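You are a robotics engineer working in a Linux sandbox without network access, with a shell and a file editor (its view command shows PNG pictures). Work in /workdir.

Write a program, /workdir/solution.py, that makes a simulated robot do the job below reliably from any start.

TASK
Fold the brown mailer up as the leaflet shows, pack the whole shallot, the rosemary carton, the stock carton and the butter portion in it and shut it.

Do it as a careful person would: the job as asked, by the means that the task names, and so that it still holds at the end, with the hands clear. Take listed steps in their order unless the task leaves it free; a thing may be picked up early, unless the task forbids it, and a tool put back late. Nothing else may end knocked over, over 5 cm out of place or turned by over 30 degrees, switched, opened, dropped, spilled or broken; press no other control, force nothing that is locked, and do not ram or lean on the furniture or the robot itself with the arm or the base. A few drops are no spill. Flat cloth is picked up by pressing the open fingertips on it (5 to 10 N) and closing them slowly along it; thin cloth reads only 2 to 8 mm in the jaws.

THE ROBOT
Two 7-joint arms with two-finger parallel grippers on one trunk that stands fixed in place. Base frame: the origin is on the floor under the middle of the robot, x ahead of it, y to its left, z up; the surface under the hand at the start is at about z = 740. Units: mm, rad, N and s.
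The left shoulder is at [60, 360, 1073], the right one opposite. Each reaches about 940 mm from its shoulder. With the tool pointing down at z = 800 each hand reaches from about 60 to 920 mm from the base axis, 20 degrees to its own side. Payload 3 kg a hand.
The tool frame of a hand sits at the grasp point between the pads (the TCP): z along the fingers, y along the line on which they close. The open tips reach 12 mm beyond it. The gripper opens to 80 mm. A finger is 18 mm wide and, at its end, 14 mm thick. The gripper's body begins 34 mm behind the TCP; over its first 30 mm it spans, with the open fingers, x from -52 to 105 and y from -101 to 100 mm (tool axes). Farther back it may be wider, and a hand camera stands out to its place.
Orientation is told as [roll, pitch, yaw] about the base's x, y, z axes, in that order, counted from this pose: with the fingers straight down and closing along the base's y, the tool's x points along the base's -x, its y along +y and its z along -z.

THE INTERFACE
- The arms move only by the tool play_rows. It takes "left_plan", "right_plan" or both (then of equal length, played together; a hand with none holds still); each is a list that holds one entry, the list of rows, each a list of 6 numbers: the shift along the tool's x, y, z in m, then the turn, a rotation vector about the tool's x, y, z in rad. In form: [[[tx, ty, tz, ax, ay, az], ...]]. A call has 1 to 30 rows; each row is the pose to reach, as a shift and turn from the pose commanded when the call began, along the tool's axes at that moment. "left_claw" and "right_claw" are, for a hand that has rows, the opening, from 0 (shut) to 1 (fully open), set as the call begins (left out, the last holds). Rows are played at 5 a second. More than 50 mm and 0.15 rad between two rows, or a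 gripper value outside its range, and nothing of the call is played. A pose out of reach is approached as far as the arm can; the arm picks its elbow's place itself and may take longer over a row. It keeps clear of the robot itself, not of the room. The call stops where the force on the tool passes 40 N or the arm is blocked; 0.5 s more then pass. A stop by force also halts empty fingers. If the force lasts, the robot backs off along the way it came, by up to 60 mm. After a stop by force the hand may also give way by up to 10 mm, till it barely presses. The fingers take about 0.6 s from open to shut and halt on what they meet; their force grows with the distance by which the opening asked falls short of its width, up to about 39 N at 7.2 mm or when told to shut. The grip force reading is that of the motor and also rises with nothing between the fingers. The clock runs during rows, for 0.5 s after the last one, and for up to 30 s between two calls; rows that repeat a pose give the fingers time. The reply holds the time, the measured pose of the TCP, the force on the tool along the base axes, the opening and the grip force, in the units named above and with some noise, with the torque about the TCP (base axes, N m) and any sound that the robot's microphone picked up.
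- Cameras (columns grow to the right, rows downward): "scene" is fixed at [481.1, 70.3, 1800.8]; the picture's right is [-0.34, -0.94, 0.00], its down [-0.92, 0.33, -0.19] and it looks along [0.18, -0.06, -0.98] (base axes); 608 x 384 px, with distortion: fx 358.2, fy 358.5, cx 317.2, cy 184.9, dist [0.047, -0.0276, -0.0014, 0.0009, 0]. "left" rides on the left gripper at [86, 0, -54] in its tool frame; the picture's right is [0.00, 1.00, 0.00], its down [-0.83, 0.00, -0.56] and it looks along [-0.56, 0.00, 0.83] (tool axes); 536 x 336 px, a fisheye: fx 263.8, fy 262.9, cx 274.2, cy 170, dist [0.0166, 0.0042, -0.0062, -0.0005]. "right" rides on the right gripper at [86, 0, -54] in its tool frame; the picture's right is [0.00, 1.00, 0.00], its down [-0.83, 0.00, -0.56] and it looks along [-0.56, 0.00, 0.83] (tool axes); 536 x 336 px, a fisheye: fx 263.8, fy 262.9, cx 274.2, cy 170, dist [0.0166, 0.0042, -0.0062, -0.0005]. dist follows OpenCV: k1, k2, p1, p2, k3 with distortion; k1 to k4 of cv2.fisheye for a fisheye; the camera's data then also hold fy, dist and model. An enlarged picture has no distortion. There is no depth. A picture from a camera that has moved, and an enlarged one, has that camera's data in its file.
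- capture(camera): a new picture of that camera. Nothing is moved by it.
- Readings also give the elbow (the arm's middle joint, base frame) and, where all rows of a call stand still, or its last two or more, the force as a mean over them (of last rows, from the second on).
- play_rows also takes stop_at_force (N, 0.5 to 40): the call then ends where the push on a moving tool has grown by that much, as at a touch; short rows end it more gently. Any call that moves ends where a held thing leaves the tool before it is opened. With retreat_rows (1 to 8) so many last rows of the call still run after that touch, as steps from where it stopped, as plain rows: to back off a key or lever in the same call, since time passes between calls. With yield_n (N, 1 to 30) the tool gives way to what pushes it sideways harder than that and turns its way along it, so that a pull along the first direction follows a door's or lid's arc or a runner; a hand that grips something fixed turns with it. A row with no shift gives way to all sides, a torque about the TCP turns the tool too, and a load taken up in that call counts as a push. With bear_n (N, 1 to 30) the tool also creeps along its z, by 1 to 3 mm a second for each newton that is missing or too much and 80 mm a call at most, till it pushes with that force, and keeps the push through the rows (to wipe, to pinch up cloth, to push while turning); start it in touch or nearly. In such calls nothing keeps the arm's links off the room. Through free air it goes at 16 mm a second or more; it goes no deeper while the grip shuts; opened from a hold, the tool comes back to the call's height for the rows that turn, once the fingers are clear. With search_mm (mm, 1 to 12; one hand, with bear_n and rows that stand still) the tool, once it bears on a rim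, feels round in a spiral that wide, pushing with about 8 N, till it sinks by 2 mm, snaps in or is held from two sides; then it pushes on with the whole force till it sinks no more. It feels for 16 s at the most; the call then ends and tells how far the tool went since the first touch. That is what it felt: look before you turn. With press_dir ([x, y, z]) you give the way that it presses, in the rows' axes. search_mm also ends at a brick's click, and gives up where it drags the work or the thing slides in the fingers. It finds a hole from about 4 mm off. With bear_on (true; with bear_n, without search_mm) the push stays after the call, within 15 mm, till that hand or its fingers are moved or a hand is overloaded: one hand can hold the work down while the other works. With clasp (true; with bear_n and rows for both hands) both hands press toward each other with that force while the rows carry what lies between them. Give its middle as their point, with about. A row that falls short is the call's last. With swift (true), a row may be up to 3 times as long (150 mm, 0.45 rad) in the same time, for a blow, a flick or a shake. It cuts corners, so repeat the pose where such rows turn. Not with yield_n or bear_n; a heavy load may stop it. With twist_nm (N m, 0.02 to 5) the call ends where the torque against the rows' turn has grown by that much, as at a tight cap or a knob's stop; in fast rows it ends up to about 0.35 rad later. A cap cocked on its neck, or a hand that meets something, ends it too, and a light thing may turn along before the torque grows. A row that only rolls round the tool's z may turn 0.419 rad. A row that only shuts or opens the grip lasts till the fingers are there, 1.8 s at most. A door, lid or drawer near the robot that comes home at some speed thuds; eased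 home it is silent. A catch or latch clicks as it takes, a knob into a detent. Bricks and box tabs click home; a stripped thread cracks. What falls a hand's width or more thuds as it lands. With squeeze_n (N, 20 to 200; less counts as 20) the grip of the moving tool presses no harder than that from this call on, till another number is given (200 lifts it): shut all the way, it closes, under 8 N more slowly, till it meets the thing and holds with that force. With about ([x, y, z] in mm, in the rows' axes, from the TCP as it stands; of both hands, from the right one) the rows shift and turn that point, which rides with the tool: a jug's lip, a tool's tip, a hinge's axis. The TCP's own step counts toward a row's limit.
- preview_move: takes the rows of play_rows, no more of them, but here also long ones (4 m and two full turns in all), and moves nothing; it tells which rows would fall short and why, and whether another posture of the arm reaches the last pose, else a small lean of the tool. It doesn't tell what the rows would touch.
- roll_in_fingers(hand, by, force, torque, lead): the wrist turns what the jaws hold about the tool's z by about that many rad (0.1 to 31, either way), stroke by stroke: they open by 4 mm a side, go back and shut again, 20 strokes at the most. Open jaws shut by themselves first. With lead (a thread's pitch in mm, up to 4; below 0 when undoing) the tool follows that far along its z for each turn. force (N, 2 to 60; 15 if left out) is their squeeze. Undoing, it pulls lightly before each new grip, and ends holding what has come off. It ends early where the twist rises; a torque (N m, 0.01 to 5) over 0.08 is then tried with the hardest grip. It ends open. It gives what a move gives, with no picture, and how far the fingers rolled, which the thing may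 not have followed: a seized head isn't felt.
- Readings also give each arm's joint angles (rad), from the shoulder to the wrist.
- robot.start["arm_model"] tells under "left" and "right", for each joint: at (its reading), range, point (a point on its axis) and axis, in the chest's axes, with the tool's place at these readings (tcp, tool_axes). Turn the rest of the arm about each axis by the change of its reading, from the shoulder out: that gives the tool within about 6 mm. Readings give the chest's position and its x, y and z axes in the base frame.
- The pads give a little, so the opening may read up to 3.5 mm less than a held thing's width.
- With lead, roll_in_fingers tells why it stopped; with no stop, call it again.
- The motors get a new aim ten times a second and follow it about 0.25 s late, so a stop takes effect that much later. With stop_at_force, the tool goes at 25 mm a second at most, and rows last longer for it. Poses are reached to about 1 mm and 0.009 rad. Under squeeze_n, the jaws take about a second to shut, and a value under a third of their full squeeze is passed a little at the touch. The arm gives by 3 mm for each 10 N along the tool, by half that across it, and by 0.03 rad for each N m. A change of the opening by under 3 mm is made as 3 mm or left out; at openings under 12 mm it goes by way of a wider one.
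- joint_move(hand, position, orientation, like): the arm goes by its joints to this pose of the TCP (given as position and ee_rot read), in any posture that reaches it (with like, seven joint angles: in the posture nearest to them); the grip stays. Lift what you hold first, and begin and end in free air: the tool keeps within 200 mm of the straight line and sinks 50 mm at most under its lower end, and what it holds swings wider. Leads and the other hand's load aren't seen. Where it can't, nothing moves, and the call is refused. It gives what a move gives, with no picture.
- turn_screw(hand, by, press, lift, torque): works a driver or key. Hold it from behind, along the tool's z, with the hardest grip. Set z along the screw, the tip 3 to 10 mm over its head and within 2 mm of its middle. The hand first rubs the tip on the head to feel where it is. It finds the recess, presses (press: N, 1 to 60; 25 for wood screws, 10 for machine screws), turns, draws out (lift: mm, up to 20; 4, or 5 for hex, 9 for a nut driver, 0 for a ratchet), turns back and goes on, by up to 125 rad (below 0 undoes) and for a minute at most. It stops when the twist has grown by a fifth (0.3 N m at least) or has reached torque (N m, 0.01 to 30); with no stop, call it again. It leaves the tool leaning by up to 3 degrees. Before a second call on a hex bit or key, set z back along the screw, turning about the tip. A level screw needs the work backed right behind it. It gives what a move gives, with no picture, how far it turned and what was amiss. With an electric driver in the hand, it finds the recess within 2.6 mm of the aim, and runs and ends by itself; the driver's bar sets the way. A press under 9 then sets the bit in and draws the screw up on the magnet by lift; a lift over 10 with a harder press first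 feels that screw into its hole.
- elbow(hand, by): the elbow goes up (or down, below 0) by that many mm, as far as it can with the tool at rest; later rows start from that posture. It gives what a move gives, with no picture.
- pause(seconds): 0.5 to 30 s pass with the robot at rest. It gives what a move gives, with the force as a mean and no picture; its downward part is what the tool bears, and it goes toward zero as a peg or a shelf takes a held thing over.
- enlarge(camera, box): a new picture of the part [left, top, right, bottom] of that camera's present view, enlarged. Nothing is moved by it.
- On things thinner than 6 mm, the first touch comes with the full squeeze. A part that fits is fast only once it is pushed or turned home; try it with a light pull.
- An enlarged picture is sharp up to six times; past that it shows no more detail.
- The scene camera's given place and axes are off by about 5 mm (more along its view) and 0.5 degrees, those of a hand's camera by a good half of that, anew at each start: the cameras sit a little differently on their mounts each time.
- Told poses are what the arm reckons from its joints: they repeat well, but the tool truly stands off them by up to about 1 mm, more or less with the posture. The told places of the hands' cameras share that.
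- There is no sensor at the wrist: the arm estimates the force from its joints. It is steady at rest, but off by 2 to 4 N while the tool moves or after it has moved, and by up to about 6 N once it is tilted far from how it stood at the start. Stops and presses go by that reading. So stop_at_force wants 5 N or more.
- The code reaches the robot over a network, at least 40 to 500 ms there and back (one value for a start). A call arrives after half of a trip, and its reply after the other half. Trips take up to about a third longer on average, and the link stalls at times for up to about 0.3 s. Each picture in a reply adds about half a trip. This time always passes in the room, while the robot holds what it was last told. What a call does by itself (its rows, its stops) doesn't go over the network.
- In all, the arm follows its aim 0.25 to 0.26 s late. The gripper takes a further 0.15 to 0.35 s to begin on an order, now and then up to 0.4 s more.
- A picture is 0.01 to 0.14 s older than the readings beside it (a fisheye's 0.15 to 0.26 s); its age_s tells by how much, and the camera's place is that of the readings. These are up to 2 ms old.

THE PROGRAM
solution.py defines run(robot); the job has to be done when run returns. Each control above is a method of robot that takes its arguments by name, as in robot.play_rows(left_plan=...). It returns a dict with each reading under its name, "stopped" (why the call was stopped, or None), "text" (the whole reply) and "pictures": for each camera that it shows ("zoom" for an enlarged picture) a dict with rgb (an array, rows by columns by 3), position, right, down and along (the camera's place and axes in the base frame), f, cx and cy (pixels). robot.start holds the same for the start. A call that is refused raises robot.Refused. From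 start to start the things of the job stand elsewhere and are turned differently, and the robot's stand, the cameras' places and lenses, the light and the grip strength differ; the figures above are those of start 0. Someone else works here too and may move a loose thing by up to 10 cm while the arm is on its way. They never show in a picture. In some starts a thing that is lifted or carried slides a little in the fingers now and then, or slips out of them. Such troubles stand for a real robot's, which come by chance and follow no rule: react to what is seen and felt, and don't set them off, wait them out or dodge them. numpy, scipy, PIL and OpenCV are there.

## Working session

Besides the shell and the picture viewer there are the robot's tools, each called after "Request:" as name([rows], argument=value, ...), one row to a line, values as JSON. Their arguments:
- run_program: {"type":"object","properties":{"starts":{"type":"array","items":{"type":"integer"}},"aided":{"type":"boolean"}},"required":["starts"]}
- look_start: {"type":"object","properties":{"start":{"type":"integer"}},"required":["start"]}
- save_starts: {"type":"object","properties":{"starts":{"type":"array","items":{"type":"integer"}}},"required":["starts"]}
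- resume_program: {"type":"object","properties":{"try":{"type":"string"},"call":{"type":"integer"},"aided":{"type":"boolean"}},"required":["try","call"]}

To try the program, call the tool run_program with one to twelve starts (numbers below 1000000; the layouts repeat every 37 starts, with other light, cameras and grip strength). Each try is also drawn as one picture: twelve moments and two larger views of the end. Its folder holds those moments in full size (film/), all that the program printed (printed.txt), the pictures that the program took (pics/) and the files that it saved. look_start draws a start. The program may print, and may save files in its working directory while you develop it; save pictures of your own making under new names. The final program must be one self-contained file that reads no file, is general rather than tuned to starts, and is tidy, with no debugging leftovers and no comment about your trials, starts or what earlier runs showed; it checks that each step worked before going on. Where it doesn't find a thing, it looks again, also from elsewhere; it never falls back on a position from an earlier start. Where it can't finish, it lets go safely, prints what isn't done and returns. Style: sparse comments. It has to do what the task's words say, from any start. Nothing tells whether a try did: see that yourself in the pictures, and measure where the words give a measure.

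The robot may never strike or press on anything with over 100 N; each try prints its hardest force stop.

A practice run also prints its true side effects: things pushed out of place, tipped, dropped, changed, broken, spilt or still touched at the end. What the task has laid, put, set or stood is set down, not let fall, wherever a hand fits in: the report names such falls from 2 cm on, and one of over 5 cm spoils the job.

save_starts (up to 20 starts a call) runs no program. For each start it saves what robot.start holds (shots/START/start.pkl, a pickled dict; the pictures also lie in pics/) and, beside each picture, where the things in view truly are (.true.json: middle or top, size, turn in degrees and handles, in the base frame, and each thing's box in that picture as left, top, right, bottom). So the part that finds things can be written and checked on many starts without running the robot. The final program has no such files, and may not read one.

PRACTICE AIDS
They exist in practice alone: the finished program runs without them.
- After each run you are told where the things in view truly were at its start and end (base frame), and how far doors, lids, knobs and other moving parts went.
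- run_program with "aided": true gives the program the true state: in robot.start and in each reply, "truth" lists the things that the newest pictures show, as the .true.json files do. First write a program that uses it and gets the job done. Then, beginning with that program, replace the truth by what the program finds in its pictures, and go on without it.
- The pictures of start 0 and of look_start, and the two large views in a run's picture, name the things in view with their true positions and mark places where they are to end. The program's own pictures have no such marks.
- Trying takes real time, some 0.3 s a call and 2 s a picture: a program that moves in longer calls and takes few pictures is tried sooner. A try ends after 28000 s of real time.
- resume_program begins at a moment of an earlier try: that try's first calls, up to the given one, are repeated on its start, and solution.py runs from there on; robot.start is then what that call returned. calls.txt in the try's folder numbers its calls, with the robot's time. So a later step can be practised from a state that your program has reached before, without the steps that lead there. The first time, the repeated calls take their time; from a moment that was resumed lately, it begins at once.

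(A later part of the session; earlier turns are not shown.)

```bash
cd /workdir && wc -l src/*.py && cat src/f_job.py
```

```text
  206 src/a_geom.py
  325 src/b_vision.py
  314 src/c_arms.py
  146 src/d_poses.py
  118 src/e_plan.py
  785 src/f_job.py
 1894 total


class Job:
    def __init__(self, robot):
        self.rig = Rig(robot)
        self.hands = self.rig.left, self.rig.right
        self.cameras = {name: Camera(name) for name in ('scene', 'left', 'right')}
        self.scene = self.box = self.room = self.planner = None
        self.items, self.begun, self.locked, self.bending = {}, set(), [], []
        self.lead = self.rig.right
        self.swivels = 0, 20

    def steps(self):
        """Each step with its name."""
        yield 'find the mailer and the groceries', self.survey
        yield 'raise the front wall', self.raise_front
        yield 'raise the back wall', self.raise_back
        for first in (True, False):
            for ear in ('front ear', 'back ear'):
                yield f'fold in a {ear}', lambda ear=ear, first=first: self.fold_ear(ear, self.worker(first))
        for first in (False, True):
            yield 'roll and lock a side wall', lambda first=first: self.fold_side(self.worker(first))
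        for name in PACKING:
            yield f'pack the {name}', lambda name=name: self.pack(name)
        yield 'crease the tuck flap', self.crease_flap
        yield 'fold in the lid wings', self.crease_wings
        yield 'shut the lid', self.shut

    def attempt(self, step, tries=4):
        for remaining in reversed(range(tries)):
            self.rig.patience = 3
            try:
                return step()
            except Failed as trouble:
                print(f'Trouble: {trouble}')
                self.withdraw()
                if not remaining:
                    raise
                if self.planner:
                    self.try_to(self.observe, *self.bending)

    @staticmethod
    def try_to(action, *arguments):
        try:
            action(*arguments)
        except Failed as trouble:
            print(f'Trouble: {trouble}')
            return False
        return True

    @property
    def M(self):
        return frame_of(self.box)

    def angle(self, name):
        return self.box.get(name, 0.0)

    def fixed(self, name):
        """Whether a locked side wall holds this crease."""
        return bool(self.locked) if name in ('front', 'back') else name[0] != 'wing' and name[1] in self.locked

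    def work(self, paths, **options):
        """Moves hands along poses given in the mailer's frame."""
        return self.rig.move({hand: self.M @ np.array(path) for hand, path in paths.items()}, **options)

    def both(self, path_of, **options):
        """Moves both hands, each on its own side of the centred mailer."""
        self.work({hand: path_of(-hand.side) for hand in self.hands}, **options)

    def rest(self, hand, opening=80):
        hand.travel(above(470, 320 * hand.side, 280, -60 * hand.side, -18), opening, self.swivels)

    def stand_aside(self, hand):
        hand.travel(above(340, 580 * hand.side, 310, -60 * hand.side, -20), 80, (0, 20))

    def withdraw(self):
        """Lets go of everything and brings the hands to rest."""
        self.rig.patience = 0
        self.rig.pause(0.5)
        for hand in self.hands:
            self.try_to(self.back_off, hand)
        for hand in sorted(self.hands, key=lambda hand: hand.side * hand.aim[1, 3]):
            self.try_to(self.rest, hand)

    def back_off(self, hand):
        if hand.holds in GOODS and hand.width() > 12:
            self.set_down(hand, self.items[hand.holds])
        hand.holds = None
        if hand.aim[2, 3] < TABLE + 250:
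            hand.move(up(hand.aim, 6), speed=3)
            if 1 < hand.width() < 60:
                hand.grip(hand.width() + (8 if hand.width() > 25 else 20), squeeze_n=200)
            hand.move(back(hand.aim, 70 if hand.aim[2, 2] < -0.5 else 130), speed=15)
        hand.rise(310 if self.box and self.angle('back') else 200)

    # Looking

    def view(self, name):
        return View(self.cameras[name], self.rig.call('capture', camera=name)['pictures'][name])

    def zoom(self, points, margin):
        uv = self.scene.project(np.reshape(points, (-1, 3)))
        size = np.array(self.scene.rgb.shape[1::-1])
        box = np.r_[np.clip(uv.min(0) - margin / 3, 0, size - 40), np.clip(uv.max(0) + margin / 3, 40, size)]
        reply = self.rig.call('enlarge', camera='scene', box=box.astype(int).tolist())
        return View(self.cameras['scene'], reply['pictures']['zoom'])

    def sweep(self, x, y, height, yaw, pitch):
        self.rig.move({hand: above(x, y * hand.side, height, yaw * hand.side, pitch) for hand in self.hands}, hold=1)
        return [self.view(hand.name) for hand in self.hands]

    def survey(self):
        views = self.sweep(430, 360, 320, 0, 25)
        self.scene = self.view('scene')
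        views.append(self.scene)
        box = search(MAILER, {'x': 540, 'y': 0, 'yaw': 0}, views, 'card', 320, 10, range(0, 360, 6))
        close = self.zoom(MAILER.rim(box), 60)
        views += self.sweep(540, 260, 270, -90, 10) + self.sweep(640, 230, 260, -165, 0)
        box, _, share, count = fit(MAILER, box, {'x': 50, 'y': 50, 'yaw': 20}, views + [close],
                                   reaches=(30, 20, 12, 8, 5, 3, 2.5), calibrate=True)
        if share < 0.85 or count < 400:
            raise Failed('the mailer was not found')
        self.box = box
        self.items = {name: find_item(name, views) for name in GOODS}
        for name, item in self.items.items():
            self.items[name] = item or self.find(name)
        self.room = Room(views, box, self.items.values())
        self.planner = Planner(self.hands, self.room)

    def find(self, name):
        """Looks for a grocery all over the table, from one place after another."""
        views = []
        for places in (((430, 360, 320, 0, 25), (620, 440, 320, -30, 10)), ((400, 480, 320, -70, 25),)):
            for place in places:
                views += self.sweep(*place) + [self.view('scene')]
            item = find_item(name, views)
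            if item:
                return item
        raise Failed(f'the {name} was not found')

    def observe(self, *unsure):
        """Updates the mailer's place and creases; the unsure ones may stand anyhow. Tells how far it has moved."""
        views = [self.view(hand.name) for hand in self.hands]
        for wide in (False, True):
            box = dict(self.box)
            if wide:
                views.append(self.zoom(MAILER.rim(box), 130))
                box = search(MAILER, box, views, 'card', 140, 7, range(-60, 61, 4))
            doubt = {'x': 15, 'y': 15, 'yaw': 6}
            if unsure:
                box = fit(MAILER, box, doubt, views)[0]
            for name in unsure:
                box[name] = scan(box, name, range(0, 121, 6), views)
            doubt.update({name: 5 for name in PANELS if name in unsure or box.get(name) and not self.fixed(name)})
            box, spread, share, count = fit(MAILER, box, doubt, views)
            if share > 0.8 and count > 60 and max(spread['x'], spread['y'], 3 * spread['yaw']) < 2:
                distance, angle = apart(self.M, frame_of(box))
                self.box = box
                return distance + 3 * angle
        raise Failed('the mailer is not seen clearly')

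    def confirm(self, *unsure):
        if self.observe(*unsure) > 20:
            raise Failed('the mailer has moved')

    def check(self, name, expected, least):
        self.box[name] = expected
        self.observe(name)
        if self.angle(name) < least:
            raise Failed(f'the crease {name} stands at {self.angle(name):.0f} degrees')

    # The groceries

    def relief(self, without):
        height = self.room.relief([item for name, item in self.items.items() if name != without])
        points = np.r_[MAILER.face(self.box), MAILER.rim(self.box)[1]]
        np.maximum.at(height, tuple(self.room.cells(points).T), points[:, 2] - TABLE)
        return height

    def grasp(self, name, *aims):
        return self.planner.grasp(self.items[name], 10.5 if name == 'shallot' else 12, self.relief(name), *aims)

    def pick(self, name, offset=0, onward=None):
        """Takes a grocery, looking again just before the fingers go down. Tells by which hand."""
        looked = None
        for _ in range(6):
            _, hand, T, opening = self.grasp(name, offset, onward)
            if hand is None or self.within(self.items[name]):
                raise Failed(f'the {name} is out of reach')
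            if looked and looked[0] is hand and max(apart(T, looked[1])) < 12:
                break
            if self.crosses(hand, T):
                self.stand_aside(hand.other)
            hand.travel(hand.arm.errand(T, onward and onward(hand)), opening)
            item = self.items[name]
            seen = find_item(name, [self.view(hand.name)], item['x'], item['y'], 170)
            self.items[name], looked = seen or self.find(name), seen and (hand, T)
        else:
            raise Failed(f'the {name} does not stay put')
        hand.move(hand.arm.aloft(T, 60), opening=opening)
        low = hand.arm.aloft(T, 0)
        low = up(low, max(0, TABLE + 2.5 - moved(low, fingers(opening))[:, 2].min()))
        if hand.move(low, speed=5, hold=1, stop_at_force=7):
            raise Failed(f'the fingers met something beside the {name}')
        hand.grip(0, 6, squeeze_n=20)
        if abs(hand.width() + 1 - self.items[name]['size'][1]) > 5:
            raise Failed(f'missed the {name}')
        hand.holds, hand.grasp = name, inv(frame_of(self.items[name])) @ T
        return hand

    @staticmethod
    def crosses(hand, T):
        return hand.side * (T[1, 3] - hand.other.aim[1, 3]) < 450

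    def carry(self, hand, goal):
        """Carries the held grocery to a place over the goal, as low as what lies between allows."""
        relief = self.relief(hand.holds)
        length, width, _ = self.items[hand.holds]['size']
        cloud = np.r_[BODY, fingers(width), block(-length / 2 - 20, length / 2 + 20, -width / 2, width / 2, 22, 36, 8)]
        for height in (45, 65, 85, 120, 160, 320):
            ends = hand.arm.aloft(hand.aim, height), up(goal, TABLE + height - goal[2, 3])
            if not any(self.room.clashes(relief, moved(T, cloud)) for T in direct(*ends, 16)):
                break
        hand.move(direct(*ends), speed=35)

    def set_down(self, hand, spot):
        def ease(T):
            route = hand.arm.route(direct(hand.arm.aloft(hand.aim, 85), up(T, 60)) + [T], hand.joints())
            return min(hand.arm.slack(route), 5) - apart(T, hand.aim)[1] / 90
        T = max([frame_of({**spot, 'yaw': spot['yaw'] + half}) @ hand.grasp for half in (0, 180)], key=ease)
        if apart(hand.aim, T)[0] > 15:
            self.carry(hand, T)
        hand.move(T, speed=5, stop_at_force=7)
        self.items[hand.holds] = spot
        self.release(hand, 14)

    @staticmethod
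    def release(hand, spare):
        hand.holds = None
        hand.grip(hand.width() + spare, 3, squeeze_n=200)
        hand.move(up(hand.aim, 95), hold=1)

    def clear_way(self, places):
        """Parks the groceries that lie where the mailer and the hands will pass."""
        needed = self.needed(places)
        while True:
            names = [name for name, item in self.items.items() if needed[self.room.draw([footprint(item)])].any()]
            if not names:
                return
            self.attempt(lambda: self.park(min(names, key=lambda name: self.grasp(name)[0]), needed))

    def needed(self, places):
        outline = cv2.convexHull(np.concatenate([moved(M, EXTENT)[:, :2] for M in places]).astype(np.float32))
        return self.room.draw([outline[:, 0], rectangle(0, 1100, self.planner.y - 335, self.planner.y + 335),
                               rectangle(0, 335, -520, 520)])

    def park(self, name, needed):
        hand = self.pick(name)
        self.set_down(hand, self.planner.free_spot(self.items[name], hand, self.relief(name), needed))
        self.rest(hand)

    def pack(self, name):
        self.let_go()
        self.swivels = 0, 20
        self.centre()
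        hand, spots = self.lead, {}
        if name in self.begun:
            spots = self.look_inside(hand)
        if name not in spots and not self.within(self.items[name]):
            if name in self.begun:
                self.rest(hand)
            self.begun.add(name)
            hand = self.put_in(name)
            spots = self.look_inside(hand)
            if name not in spots:
                raise Failed(f'the {name} is not in the mailer')
        for _ in range(3):
            if any([self.nudge(hand, covered) for covered in spots.values()]):
                spots = self.look_inside(hand)
        self.rest(hand)
        del self.items[name]

    def within(self, item):
        return bool(self.locked) and (np.abs(moved(inv(self.M), [item['x'], item['y'], 0])[:2]) < (100, 69)).all()

    def put_in(self, name):
        u, v, twist, offset, slide = PACKING[name]

        def beside(hand):
            return tip(-260 * hand.side, -65, 105, 270)

        def over(z, v=v - slide):
            return tip(u, v, z, 270 + twist) @ pose([offset, 0, 0])

        def onward(hand):
            return [self.M @ T for T in (beside(hand), over(105), over(21))]
        if self.grasp(name, offset, onward)[0] > self.grasp(name)[0] + 1:
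            self.park(name, self.needed([self.M]))
        hand = self.pick(name, offset, onward)
        self.carry(hand, self.M @ beside(hand))
        self.work({hand: beside(hand)}, hold=1)
        seen = self.in_hand(hand)
        if abs(seen - offset) > 9:
            raise Failed(f'the {name} has slid in the fingers')
        offset = max(seen, v - 13)
        self.work({hand: [over(105, -50), over(105)]}, hold=1)
        self.confirm()
        if self.work({hand: [over(92), over(72)]}, speed=5, stop_at_force=7):
            raise Failed(f'the {name} met a wall')
        self.work({hand: over(45)}, speed=15)
        if not self.work({hand: over(21)}, speed=4, stop_at_force=7) and slide:
            self.work({hand: over(21, v)}, speed=4, hold=1)
        self.release(hand, 7)
        self.work({hand: [tip(u, -65, 115, 270), tip(u, -65, 290, 270)]})
        return hand

    def look_inside(self, hand):
        """The groceries seen in the mailer, each with the spots that it covers."""
        hand.travel(self.M @ [tip(0, 10, 290, 270), tip(0, -20, 25, 270)], 80, (0, 20))
        view = self.view(hand.name)
        cells = grid(range(-98, 99, 2), range(-66, 67, 2), [24])
        spots = {name: cells[view.read(view.solid(name), moved(self.M, cells)) > 0.5, :2] for name in self.begun}
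        return {name: covered for name, covered in spots.items() if 4 * len(covered) > 0.2 * np.prod(GOODS[name][:2])}

    def nudge(self, hand, covered):
        """Slides a grocery away from where the tuck flap and the wings go in, if it lies there."""
        low, high = np.percentile(covered, (1, 99), 0)
< truncated lines 336-484 >
... @ [presser(0, 308, 120), presser(0, 308, 0)], 80, (0, 20))
                self.box['front'] = 55
                self.confirm()
                self.work({helper: presser(0, 308, 12)})
                self.work({helper: presser(0, 308, -4)}, speed=2, hold=1)
            swing((0, 55, 0), (10, 60, 2), (20, 65, 4), (45, 55, 4), (70, 28, 4), (87, 12, 7))
            if self.angle('back') < 20:
                self.work({helper: [presser(0, 310, 20), presser(0, 370, 140)]})
            self.stand_aside(helper)
            self.box['back'] = 30
            swing((87, 12, 7), (110, 15, 7), (125, 15, 7), (138, 15, 7))
            self.rig.pause(12)
            swing((138, 15, 7), (110, 15, 6), (85, 20, 3), (60, 30, 0), (30, 45, 0), (0, 70, 0))
        swing((0, 70, 0), (0, 100, 0), (0, 127, 0))
        self.rig.pause(12)
        swing((0, 127, 0), (0, 100, 0), (0, 75, 0))
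        self.unpinch(hand, lambda angle: front_grip(s, angle), 75)
        self.check('back', 64, 50)

    # The side walls

    def worker(self, first):
        return self.lead.other if first else self.lead

    def centre(self):
        """Turns and slides the mailer to the middle, with its front toward the robot."""
        goal, hand = self.planner.centre(), self.lead
        if self.near(goal, 22, 7):
            return
        s = -hand.side
        self.let_go()
        self.stand_aside(hand.other)
        hand.rise(320)
        places = direct(self.M, goal, 12)
        self.pinch(hand, lambda angle: front_grip(s, angle), dragging(s, places, 75), 320)
        rest = self.angle('front')
        self.drag(hand, s, places)
        self.unpinch(hand, lambda angle: front_grip(s, angle), rest)
        self.rest(hand.other)
        self.observe()
        if not self.near(goal, 22, 7):
            raise Failed('the mailer has not followed the hand')

    def hold(self, hand):
        """Has this hand hold the front wall upright and press the mailer onto the table."""
        self.swivels = SWIVELS
        self.centre()
        if not hand.holds:
            self.let_go()
            self.rest(hand.other)
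            self.pinch(hand, lambda angle: front_hold(-hand.side, angle), [], swivels=[60])
            self.box['front'] = 90
            self.work({hand: front_hold(-hand.side, 90)}, speed=5, spin=4)
            self.work({hand: up(front_hold(-hand.side, 90), -7)}, speed=2, hold=1)
            self.confirm()

    def let_go(self):
        for hand in self.hands:
            if hand.holds:
                self.work({hand: front_hold(-hand.side, 90)}, speed=4)
                self.unpinch(hand, lambda angle: front_hold(-hand.side, angle), 90 if self.locked else 76)
                self.rest(hand)

    def fold_ear(self, kind, hand):
        s = -hand.side
        ear = kind, s
        self.bending = [ear]
        self.hold(hand.other)
        wall = self.angle(PANELS[ear][0])

        def outward(angle, gap, u, z):
            return pose([s * u, 0, z]) @ behind_ear(ear, wall, angle, gap)
        path = [behind_ear(ear, wall, angle) for angle in np.linspace(0, 140 if kind == 'front ear' else 135, 19)]
        hand.travel(self.M @ [outward(0, 10, 110, 110), *path[::3]], 0)
        self.work({hand: outward(0, 10, 35, 8)})
        self.work({hand: outward(0, 10, 0, 0)}, speed=20)
        self.work({hand: path}, speed=8)
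        self.rig.pause(10)
        self.work({hand: [behind_ear(ear, wall, angle) for angle in range(125, 59, -10)] + [outward(60, 0, 60, 50)]},
                  speed=15)
        self.rest(hand)
        self.check(ear, 82, 62)

    def fold_side(self, hand):
        s, holder = -hand.side, hand.other
        outer, top, inner = [(part, s) for part in ('outer', 'top', 'inner')]
        if s in self.locked:
            return
        self.bending = [outer, top, inner]
        self.centre()
        if self.angle(outer) < 35 and self.angle(inner) < 25:
            self.raise_side(hand, s)
        if self.locked:
            self.hold(holder)
        else:
            self.press_ears(holder)
        if hand.aim[2, 3] > TABLE + 150:
            hand.travel(self.M @ [straddle(s, 230, 150, 18), roll(s, 63), roll(s, 135)], STRADDLE)
        if self.angle(inner) < 25:
            self.work({hand: side_arc(s, 52, 70, 90, 105, 116)}, speed=10, hold=1)
            path = [roll(s, angle) for angle in range(63, 136, 3)]
        else:
            path = [fold(outer, angle) @ roll(s, 130) for angle in np.linspace(max(self.angle(outer), 50) - 90, 0, 12)]
            self.work({hand: back(path[0], 60)})
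        self.box.update({top: 50, inner: 50})
        self.work({hand: path}, speed=2, hold=1)
        self.lock_side(hand, s)
        if not holder.holds:
            self.work({holder: [on_wall(-s, 94, 10), on_wall(-s, 230, 60)]}, speed=25)
            self.rest(holder)
        self.rest(hand)
        self.observe()

    def raise_side(self, hand, s):
        """Creases a side by swinging it up, and lets it spring back."""
        outer, top, inner = [(part, s) for part in ('outer', 'top', 'inner')]
        self.hold(hand.other)
        hand.travel(self.M @ [straddle(s, 262, 130, 8), straddle(s, 236, 14, 8), *side_arc(s, 25, 116), roll(s, 135)],
                    STRADDLE)
        u, _, z = moved(np.linalg.multi_dot([fold(part, self.angle(part)) for part in (outer, top, inner)]), [s * 239, 0, 0])
        if z < 24:
            self.lift_side(hand, s)
        else:
            self.work({hand: [straddle(s, s * u + 20, z + 40, 8), straddle(s, s * u + 10, z - 11, 8),
                              straddle(s, s * u - 4, z - 9, 12)]}, speed=12)
        # The front wall leans out a little, or its ear would pin the side down.
        slant = front_hold(-s, 86.5 if self.locked else 80)
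        self.work({hand.other: [slant, up(slant, -7)]}, speed=3, hold=1)
        self.box.update({outer: 47, top: 30})
        self.work({hand: side_arc(s, 25, 35, 50, 70, 90, 105, 116)}, speed=6, hold=6)
        self.work({hand.other: up(front_hold(-s, 90), -7)}, speed=3)
        self.work({hand: side_arc(s, 105, 90, 70, 52)}, speed=15, hold=1)
        self.observe(outer, top)
        if self.angle(outer) < 35:
            raise Failed('the side has slipped off the finger')

    def lift_side(self, hand, s):
        """Lifts the box to get a finger to the side's edge."""
        def held(angle, z):
            return up(front_hold(-s, angle), z)
        if self.locked:
            lift = [held(90, 2), held(90, 23), held(89, 15), held(88, 7), held(86.5, 0)]
        else:
            lift = [held(75, 3), held(72, 42), held(74, 28), held(77, 14), held(80, 0)]
        self.work({hand.other: [held(90, 0)] + lift[:2]}, speed=10, hold=1)
        self.work({hand: [straddle(s, 262, 90, 8), straddle(s, 250, 14, 8)]}, opening=STRADDLE)
        self.work({hand: straddle(s, 236, 14, 8)}, speed=3, hold=1)
        self.work({hand: [straddle(s, *key) for key in ((234, 17, 10), (230, 22, 13), (223, 29, 18))],
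                   hand.other: lift[2:]}, speed=4, spin=3, hold=1)

    def press_ears(self, hand):
        """Holds the front and the back wall upright at once, by a finger on each one's ear."""
        s = -hand.side
        self.let_go()
        hand.travel(self.M @ [on_wall(s, 220, 60), on_wall(s, 94, -10)], 80, (0, 20))
        self.confirm()
        self.work({hand: [on_wall(s, 150, 14), on_wall(s, 94, 7)]})
        for z, opening in np.linspace((0, 80), (-9.5, 44), 7):
            self.work({hand: on_wall(s, 94, z)}, speed=2, opening=opening, hold=1)

    def lock_side(self, hand, s):
        """Squeezes the double wall together and presses it down until its tabs click."""
        def move(*points, **options):
            self.work({hand: [tip(s * u, -5, z, 270, s * lean) for u, z, lean in points]}, **{'speed': 2, **options})
        clicks = self.rig.clicks
        try:
            for u, z, opening in ((102, 33, 36), (102, 30, 26), (101, 27, 18)):
                move((u, z, 0), opening=opening, hold=2)
            for _ in range(4):
                # The tabs catch on the floor: rocking the wall frees them.
                move((99, 28, -7), spin=2.3, opening=22, hold=1)
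                move((102, 28, -7), speed=1, opening=15, hold=1)
                move((104, 28, -7), speed=1, opening=0, hold=2)
                if hand.width() > 13:
                    move((102, 28, 2), (104, 29, 11), spin=1.15, hold=3)
                move((105, 27, 0), spin=2.3, hold=1)
                if hand.width() > 13:
                    continue
                hand.grip(14, 2)
                move((105, 25, 0))
                hand.grip(6.5, 5)
                unloaded = hand.read('wrist_force')[2]
                for z in np.arange(21, 9, -1.5):
                    if self.rig.clicks < clicks + 2 and hand.read('wrist_force')[2] - unloaded < 24:
                        move((105, z, 0), hold=3)
                self.rig.pause(2 if self.rig.clicks > clicks + 1 else 8)
                move((105, 23, 0), speed=4)
                if self.rig.clicks > clicks:
                    break
            else:
                raise Failed('the tabs have not clicked')
        finally:
            if self.rig.clicks > clicks:
                self.locked.append(s)
                self.bending = []
                self.box.update({('outer', s): 90, ('top', s): 81, ('inner', s): 99, ('front ear', s): 90,
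                                 ('back ear', s): 90, 'front': 90, 'back': 89})
        hand.grip(28, 3)
        move((105, 120, 0), speed=45)

    # The lid

    def lid(self):
        return lid_frame(self.angle('lid') + self.angle('back') - 89.5)

    def beside(self, hand, opening):
        hand.travel(self.M @ lid_frame(0) @ from_side(-hand.side, 260, 270, -10), opening, [15])

    def crease_flap(self):
        self.bending = ['flap']
        self.centre()
        hand = self.lead.other
        s = -hand.side
        self.rest(hand.other)
        self.beside(hand, 32)
        self.confirm('flap')
        lid, start = self.lid(), self.angle('flap')
        self.work({hand: lid @ back(flap_grip(s, start), 90)})
        self.work({hand: lid @ flap_grip(s, start)}, speed=20, hold=1)
        hand.grip(0, 5)
        if not 1.5 < hand.width() < 6:
            raise Failed('missed the tuck flap')
        self.work({hand: [lid @ flap_grip(s, angle, 2.5) for angle in np.linspace(start, 100, 17)]})
        self.rig.pause(3)
        self.work({hand: [lid @ flap_grip(s, angle, 1) for angle in np.linspace(95, 55, 7)]})
        self.work({hand: lid @ flap_grip(s, 55)}, opening=24, hold=3)
        self.work({hand: lid @ back(flap_grip(s, 55), 110)})
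        self.beside(hand, 32)
        self.check('flap', 55, 40)

    def crease_wings(self):
        wings = self.bending = [('wing', s) for s in (-1, 1)]
        self.centre()
        for hand in self.hands:
            self.beside(hand, 32)
        self.confirm(*wings)
        lid = self.lid()
        start = {s: self.angle(('wing', s)) for s in (-1, 1)}
        if min(start.values()) < 40:
            self.open_wings(lid, {s: min(angle, 50) for s, angle in start.items()})
        # Caged between the lid and a finger, the wings are bent far enough to stay square.
        self.both(lambda s: lid @ wing_cage(s, 150, 32, 11), opening=32, hold=2)
        self.both(lambda s: lid @ wing_cage(s, 56, 32, 11), speed=6, hold=1)
        self.both(lambda s: lid @ wing_cage(s, 56, 20, 1), opening=20, hold=4)
        self.rig.pause(6)
        for opening in (36, 56, 76):
            self.both(lambda s: lid @ wing_cage(s, 56, opening, 1), speed=5, opening=opening)
        self.both(lambda s: lid @ [wing_cage(s, 70, 76, 5), wing_cage(s, 230, 76, 5)], hold=1)
        self.box.update({wing: 94 for wing in wings})
        self.observe(*wings)
        if min(map(self.angle, wings)) < 82:
            raise Failed('a wing stands out')

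    def open_wings(self, lid, start):
        """Bends the wings by their tips, then pushes them square with the palms."""
        self.both(lambda s: lid @ back(wing_grip(s, start[s]), 70), opening=32)
        self.both(lambda s: lid @ wing_grip(s, start[s]), speed=20, hold=1)
        self.both(lambda s: lid @ wing_grip(s, start[s]), opening=0, hold=4)
        if not all(1.5 < hand.width() < 6 for hand in self.hands):
            raise Failed('missed a wing')
        loose = {s: max(25, angle) for s, angle in start.items()}
        self.both(lambda s: [lid @ wing_grip(s, angle) for angle in np.linspace(start[s], 50, 15)])
        self.rig.pause(2)
        self.both(lambda s: [lid @ wing_grip(s, angle) for angle in np.linspace(50, loose[s], 6)])
        self.both(lambda s: lid @ wing_grip(s, loose[s]), opening=80, hold=3)
        self.both(lambda s: lid @ wing_palm(s, loose[s], 12), speed=15, hold=1)
        self.both(lambda s: [lid @ wing_palm(s, angle, gap) for angle, gap in np.linspace((loose[s], 0), (90, -1), 12)],
                  speed=7, hold=1)
        self.both(lambda s: lid @ wing_palm(s, 90, 90), speed=20)

    def shut(self):
        self.bending = ['lid']
        self.centre()
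        hand, helper = self.lead.other, self.lead
        s = -hand.side
        helper.travel(self.M @ [on_wall(-s, 220, 60), on_wall(-s, 104.5, 0)], 80, (0, 20))
        hand.rise(300)
        hand.travel(self.M @ [tip(s * 60, 30, 300, 90 - 90 * s), lid_frame(0) @ lid_cage(s, 55), on_lid(s, 80, 13)],
                    CAGE, (40, 60))
        self.confirm('lid')
        self.work({helper: [on_wall(-s, 150, 20), on_wall(-s, 104.5, 4)]})
        self.work({helper: on_wall(-s, 104.5, -5)}, speed=3, hold=1)
        start, flap = self.angle('lid') + self.angle('back') - 89.5, self.angle('flap')
        if start < 68:
            cage = lid_frame(start) @ lid_cage(s, flap)
            self.work({hand: [up(back(cage, 20), 40), back(cage, 20), back(cage, 6)]}, speed=20, hold=1)
            self.work({hand: [lid_frame(start) @ lid_cage(s, angle) for angle in np.linspace(flap, 110, 9)]}, speed=3)
            self.work({hand: [lid_frame(angle) @ lid_cage(s, 111) for angle in np.linspace(start, 72.5, 30)]}, speed=6)
            self.work({hand: [on_lid(s, 73.9, 23), on_lid(s, 77.9, 13)]}, speed=2, spin=2.3, hold=1)
        else:
            self.work({hand: up(on_lid(s, start, 0), 15)})
        self.work({hand: on_lid(s, 84.5, 0)}, speed=3, hold=1)
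        self.work({hand: on_lid(s, 91.7, 0)}, speed=2, hold=4)
        self.work({hand: up(on_lid(s, 90, 0), 130)}, speed=15)
        self.work({helper: [on_wall(-s, 104.5, 20), on_wall(-s, 230, 60)]}, speed=25)
        self.rest(hand)
        self.box['flap'] = 90
        self.check('lid', 89, 85)


def run(robot):
    job = Job(robot)
    todo = list(job.steps())
    while todo:
        if not job.try_to(job.attempt, todo[0][1]):
            print('Not done:', '; '.join(name for name, _ in todo))
            return
        todo.pop(0)
    job.withdraw()
    print('The mailer is folded, packed and shut.')
```

```bash
cd /workdir && sed -n 330,490p src/f_job.py
```

```text
            return False
        u, v = np.clip(covered.mean(0), (-75, -50), (75, 12 - shift[1]))
        self.work({hand: [tip(u, -40, 290, 270), tip(u, v, 110, 270), tip(u, v, 66, 270)]}, opening=0)
        if self.work({hand: tip(u, v, 20, 270)}, speed=3, stop_at_force=5):
            hand.move(pose(self.M[:3, :2] @ shift) @ hand.aim, speed=2, bear_n=4)
            hand.aim = hand.at()
        hand.move(up(hand.aim, 90))
        self.work({hand: tip(u, -40, 290, 270)})
        return True

    def in_hand(self, hand):
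        """How far off its middle the grocery is held, by where its near end is seen."""
        name = hand.holds
        lines = grid(range(-10, 85), (-4, 0, 4), [11 if name == 'shallot' else 24]).reshape(-1, 3, 3)
        view, points = self.view(hand.name), moved(hand.at(), lines)
        table = np.convolve(view.shows(points, 'table').all(1), np.ones(8))[:len(lines)]
        shown = view.shows(points, name) & (np.maximum.accumulate(table) < 8)[:, None]
        if shown.sum() < 9:
            raise Failed(f'the {name} is not seen in the hand')
        return GOODS[name][0] / 2 - np.percentile(lines[shown, 0], 99)

    # The front and back walls

    def raise_front(self):
        self.bending = ['front']
        if self.angle('front') > 40:
            return
        for distance in range(0, 240, 40):
            M = self.M @ pose([0, distance, 0])
            plan = self.planner.front(M)
            drag = plan and self.planner.drag(M, 55)
            shove = drag and distance and self.planner.shove(self.M, distance)
            if drag and (shove or not distance):
                break
        else:
            raise Failed('the front wall is out of reach')
        self.clear_way([self.M] + drag[2][:25])
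        if shove:
            self.shove(shove, distance)
            plan = self.planner.front(self.M) or plan
        hand, u, facing, swivel = plan
        self.stand_aside(hand)
        hand.other.travel(self.M @ [presser(u, 15, 110), presser(u, 15, 0)], 80, [swivel])
        self.work({hand.other: presser(u, 15, 14)})
        self.work({hand.other: presser(u, 15, -3.5)}, speed=3, hold=1)
        hand.travel(self.M @ ploughing(u, facing), 0)
        self.confirm()
        if self.angle('front') < 12:
            self.lift_edge(hand, u, facing)
        self.work({hand: [pusher(u, facing, -142, 20), pusher(u, facing, -140, 4)]}, speed=10, hold=1)
        self.work({hand: [plough(u, facing, angle) for angle in range(15, 96, 4)]})
        self.rig.pause(10)
        self.work({hand: [plough(u, facing, angle) for angle in (85, 75, 65)]
                   + [pusher(u, facing, -124, 45, 12), pusher(u, facing, -130, 110)]}, speed=15)
        self.work({hand.other: [presser(u, 15, 20), presser(u, 60, 130)]}, hold=1)
        self.check('front', 55, 40)
        self.withdraw()

    def lift_edge(self, hand, u, facing):
        """Lifts the flat front wall by the friction of a fingertip on its edge, so that it stays a little open."""
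        self.work({hand: [pusher(u, facing, -145, 25), pusher(u, facing, -139, 8)]}, speed=15)
        self.work({hand: pusher(u, facing, -139, 2.5)}, speed=2, hold=2)
        floor = 0.7 + hand.aim[2, 3] - hand.at()[2, 3]
        self.work({hand: [pusher(u, facing, -139, floor), pusher(u, facing, -137, floor)]}, speed=2, hold=1)
        width = 63 - hand.feel(self.M @ pusher(u, facing, -132, floor), self.M[:3, 1], 3)
        arc = [(-69 - (width - 3 - 0.3 * min(angle, 6)) * cos(angle), floor + width * sin(angle))
               for angle in range(2, 41, 2)]
        self.work({hand: [pusher(u, facing, v, z) for v, z in arc]}, hold=1)
        self.work({hand: pusher(u, facing, -150, 45)}, speed=10)

    def shove(self, plan, distance):
        def move(*points, **options):
            self.work({hand: [pusher(u, facing, v, z) for v, z in points]
                       for hand, (u, facing, _) in plan.items()}, **options)
        for hand, (u, facing, swivel) in plan.items():
            hand.travel(self.M @ [pusher(u, facing, -80, 90), pusher(u, facing, distance - 65, 0)], 0, [swivel])
        self.confirm()
        move((-75, 20), (-75, 0.8), speed=10, hold=1)
        move((distance - 65, 0.8), speed=8)
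        move((distance - 80, 10), (distance - 80, 130), hold=1)
        self.box = placed_at(self.box, self.M @ pose([0, distance, 0]))
        self.confirm()
        self.withdraw()

    def pinch(self, hand, grip_at, onward, height=170, swivels=SWIVELS):
        """Takes the front wall between the fingers."""
        start = grip_at(self.angle('front'))
        hand.travel([self.M @ hover(start, height), self.M @ start, *onward], 32, swivels)
        self.work({hand: hover(start, 140)}, hold=1)
        self.confirm()
        grip = grip_at(self.angle('front'))
        self.work({hand: back(grip, 40)})
        self.work({hand: grip}, speed=12, hold=1)
        hand.grip(0, 5, squeeze_n=200)
        if not 1.5 < hand.width() < 6:
            raise Failed('missed the front wall')
        hand.holds = 'mailer'

    def unpinch(self, hand, grip_at, angle):
        self.work({hand: grip_at(angle)}, speed=5, spin=4)
        self.box['front'], hand.holds = angle, None
        hand.grip(26, 3)
        self.work({hand: hover(grip_at(angle), 140)}, hold=1)

    def drag(self, hand, s, places):
        """Slides the pinched mailer through the places, with its front wall upright."""
        grip = front_grip(s, 88)
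        self.work({hand: [front_grip(s, angle) for angle in np.linspace(self.angle('front'), 88, 4)]}, spin=5)
        shift = inv(places[0]) @ self.M
        try:
            hand.move([up(M @ blend(shift, np.eye(4), t) @ grip, 3) for M, t in zip(places, np.linspace(0, 1, len(places)))]
                      + [places[-1] @ grip], speed=18, spin=4.5, hold=1)
        finally:
            self.box = placed_at(self.box, hand.aim @ inv(grip))

    def near(self, goal, distance, angle):
        return np.less(apart(self.M, goal), (distance, angle)).all()

    def raise_back(self):
        self.bending = ['front', 'back']
        hand = self.lead.other
        if not self.near(self.planner.bench(hand), 20, 7):
            plan = self.planner.drag(self.M, self.angle('front'))
            if not plan:
                raise Failed('the mailer cannot be brought within reach')
            dragger, s, places, hand = plan
            self.lead = hand.other
            self.clear_way(places[:25])
            self.stand_aside(dragger.other)
            self.pinch(dragger, lambda angle: front_grip(s, angle), dragging(s, places, 60),
                       320 if self.angle('back') else 170)
            self.drag(dragger, s, places)
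            self.unpinch(dragger, lambda angle: front_grip(s, angle), 60)
            self.observe('front')
            self.withdraw()
            if not self.near(self.planner.bench(hand), 20, 7):
                raise Failed('the mailer has not followed the hand')
        s, helper = hand.side, hand.other

        def swing(*keys):
            self.work({hand: [hinged(s, *key) for key in steps(keys, 5)]}, speed=12, spin=4.6)
        self.pinch(hand, lambda angle: front_grip(s, angle),
                   self.M @ [hinged(s, 45, 55, 4), hinged(s, 138, 15, 7), hinged(s, 0, 70, 0), hinged(s, 0, 127, 0)])
        if self.angle('back') < 50:
            self.work({hand: front_grip(s, 55)}, speed=5, spin=4)
            if self.angle('back') < 20:
                helper.travel(self.M @ [presser(0, 308, 120), presser(0, 308, 0)], 80, (0, 20))
                self.box['front'] = 55
                self.confirm()
                self.work({helper: presser(0, 308, 12)})
                self.work({helper: presser(0, 308, -4)}, speed=2, hold=1)
            swing((0, 55, 0), (10, 60, 2), (20, 65, 4), (45, 55, 4), (70, 28, 4), (87, 12, 7))
            if self.angle('back') < 20:
                self.work({helper: [presser(0, 310, 20), presser(0, 370, 140)]})
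            self.stand_aside(helper)
            self.box['back'] = 30
            swing((87, 12, 7), (110, 15, 7), (125, 15, 7), (138, 15, 7))
            self.rig.pause(12)
            swing((138, 15, 7), (110, 15, 6), (85, 20, 3), (60, 30, 0), (30, 45, 0), (0, 70, 0))
        swing((0, 70, 0), (0, 100, 0), (0, 127, 0))
        self.rig.pause(12)
```

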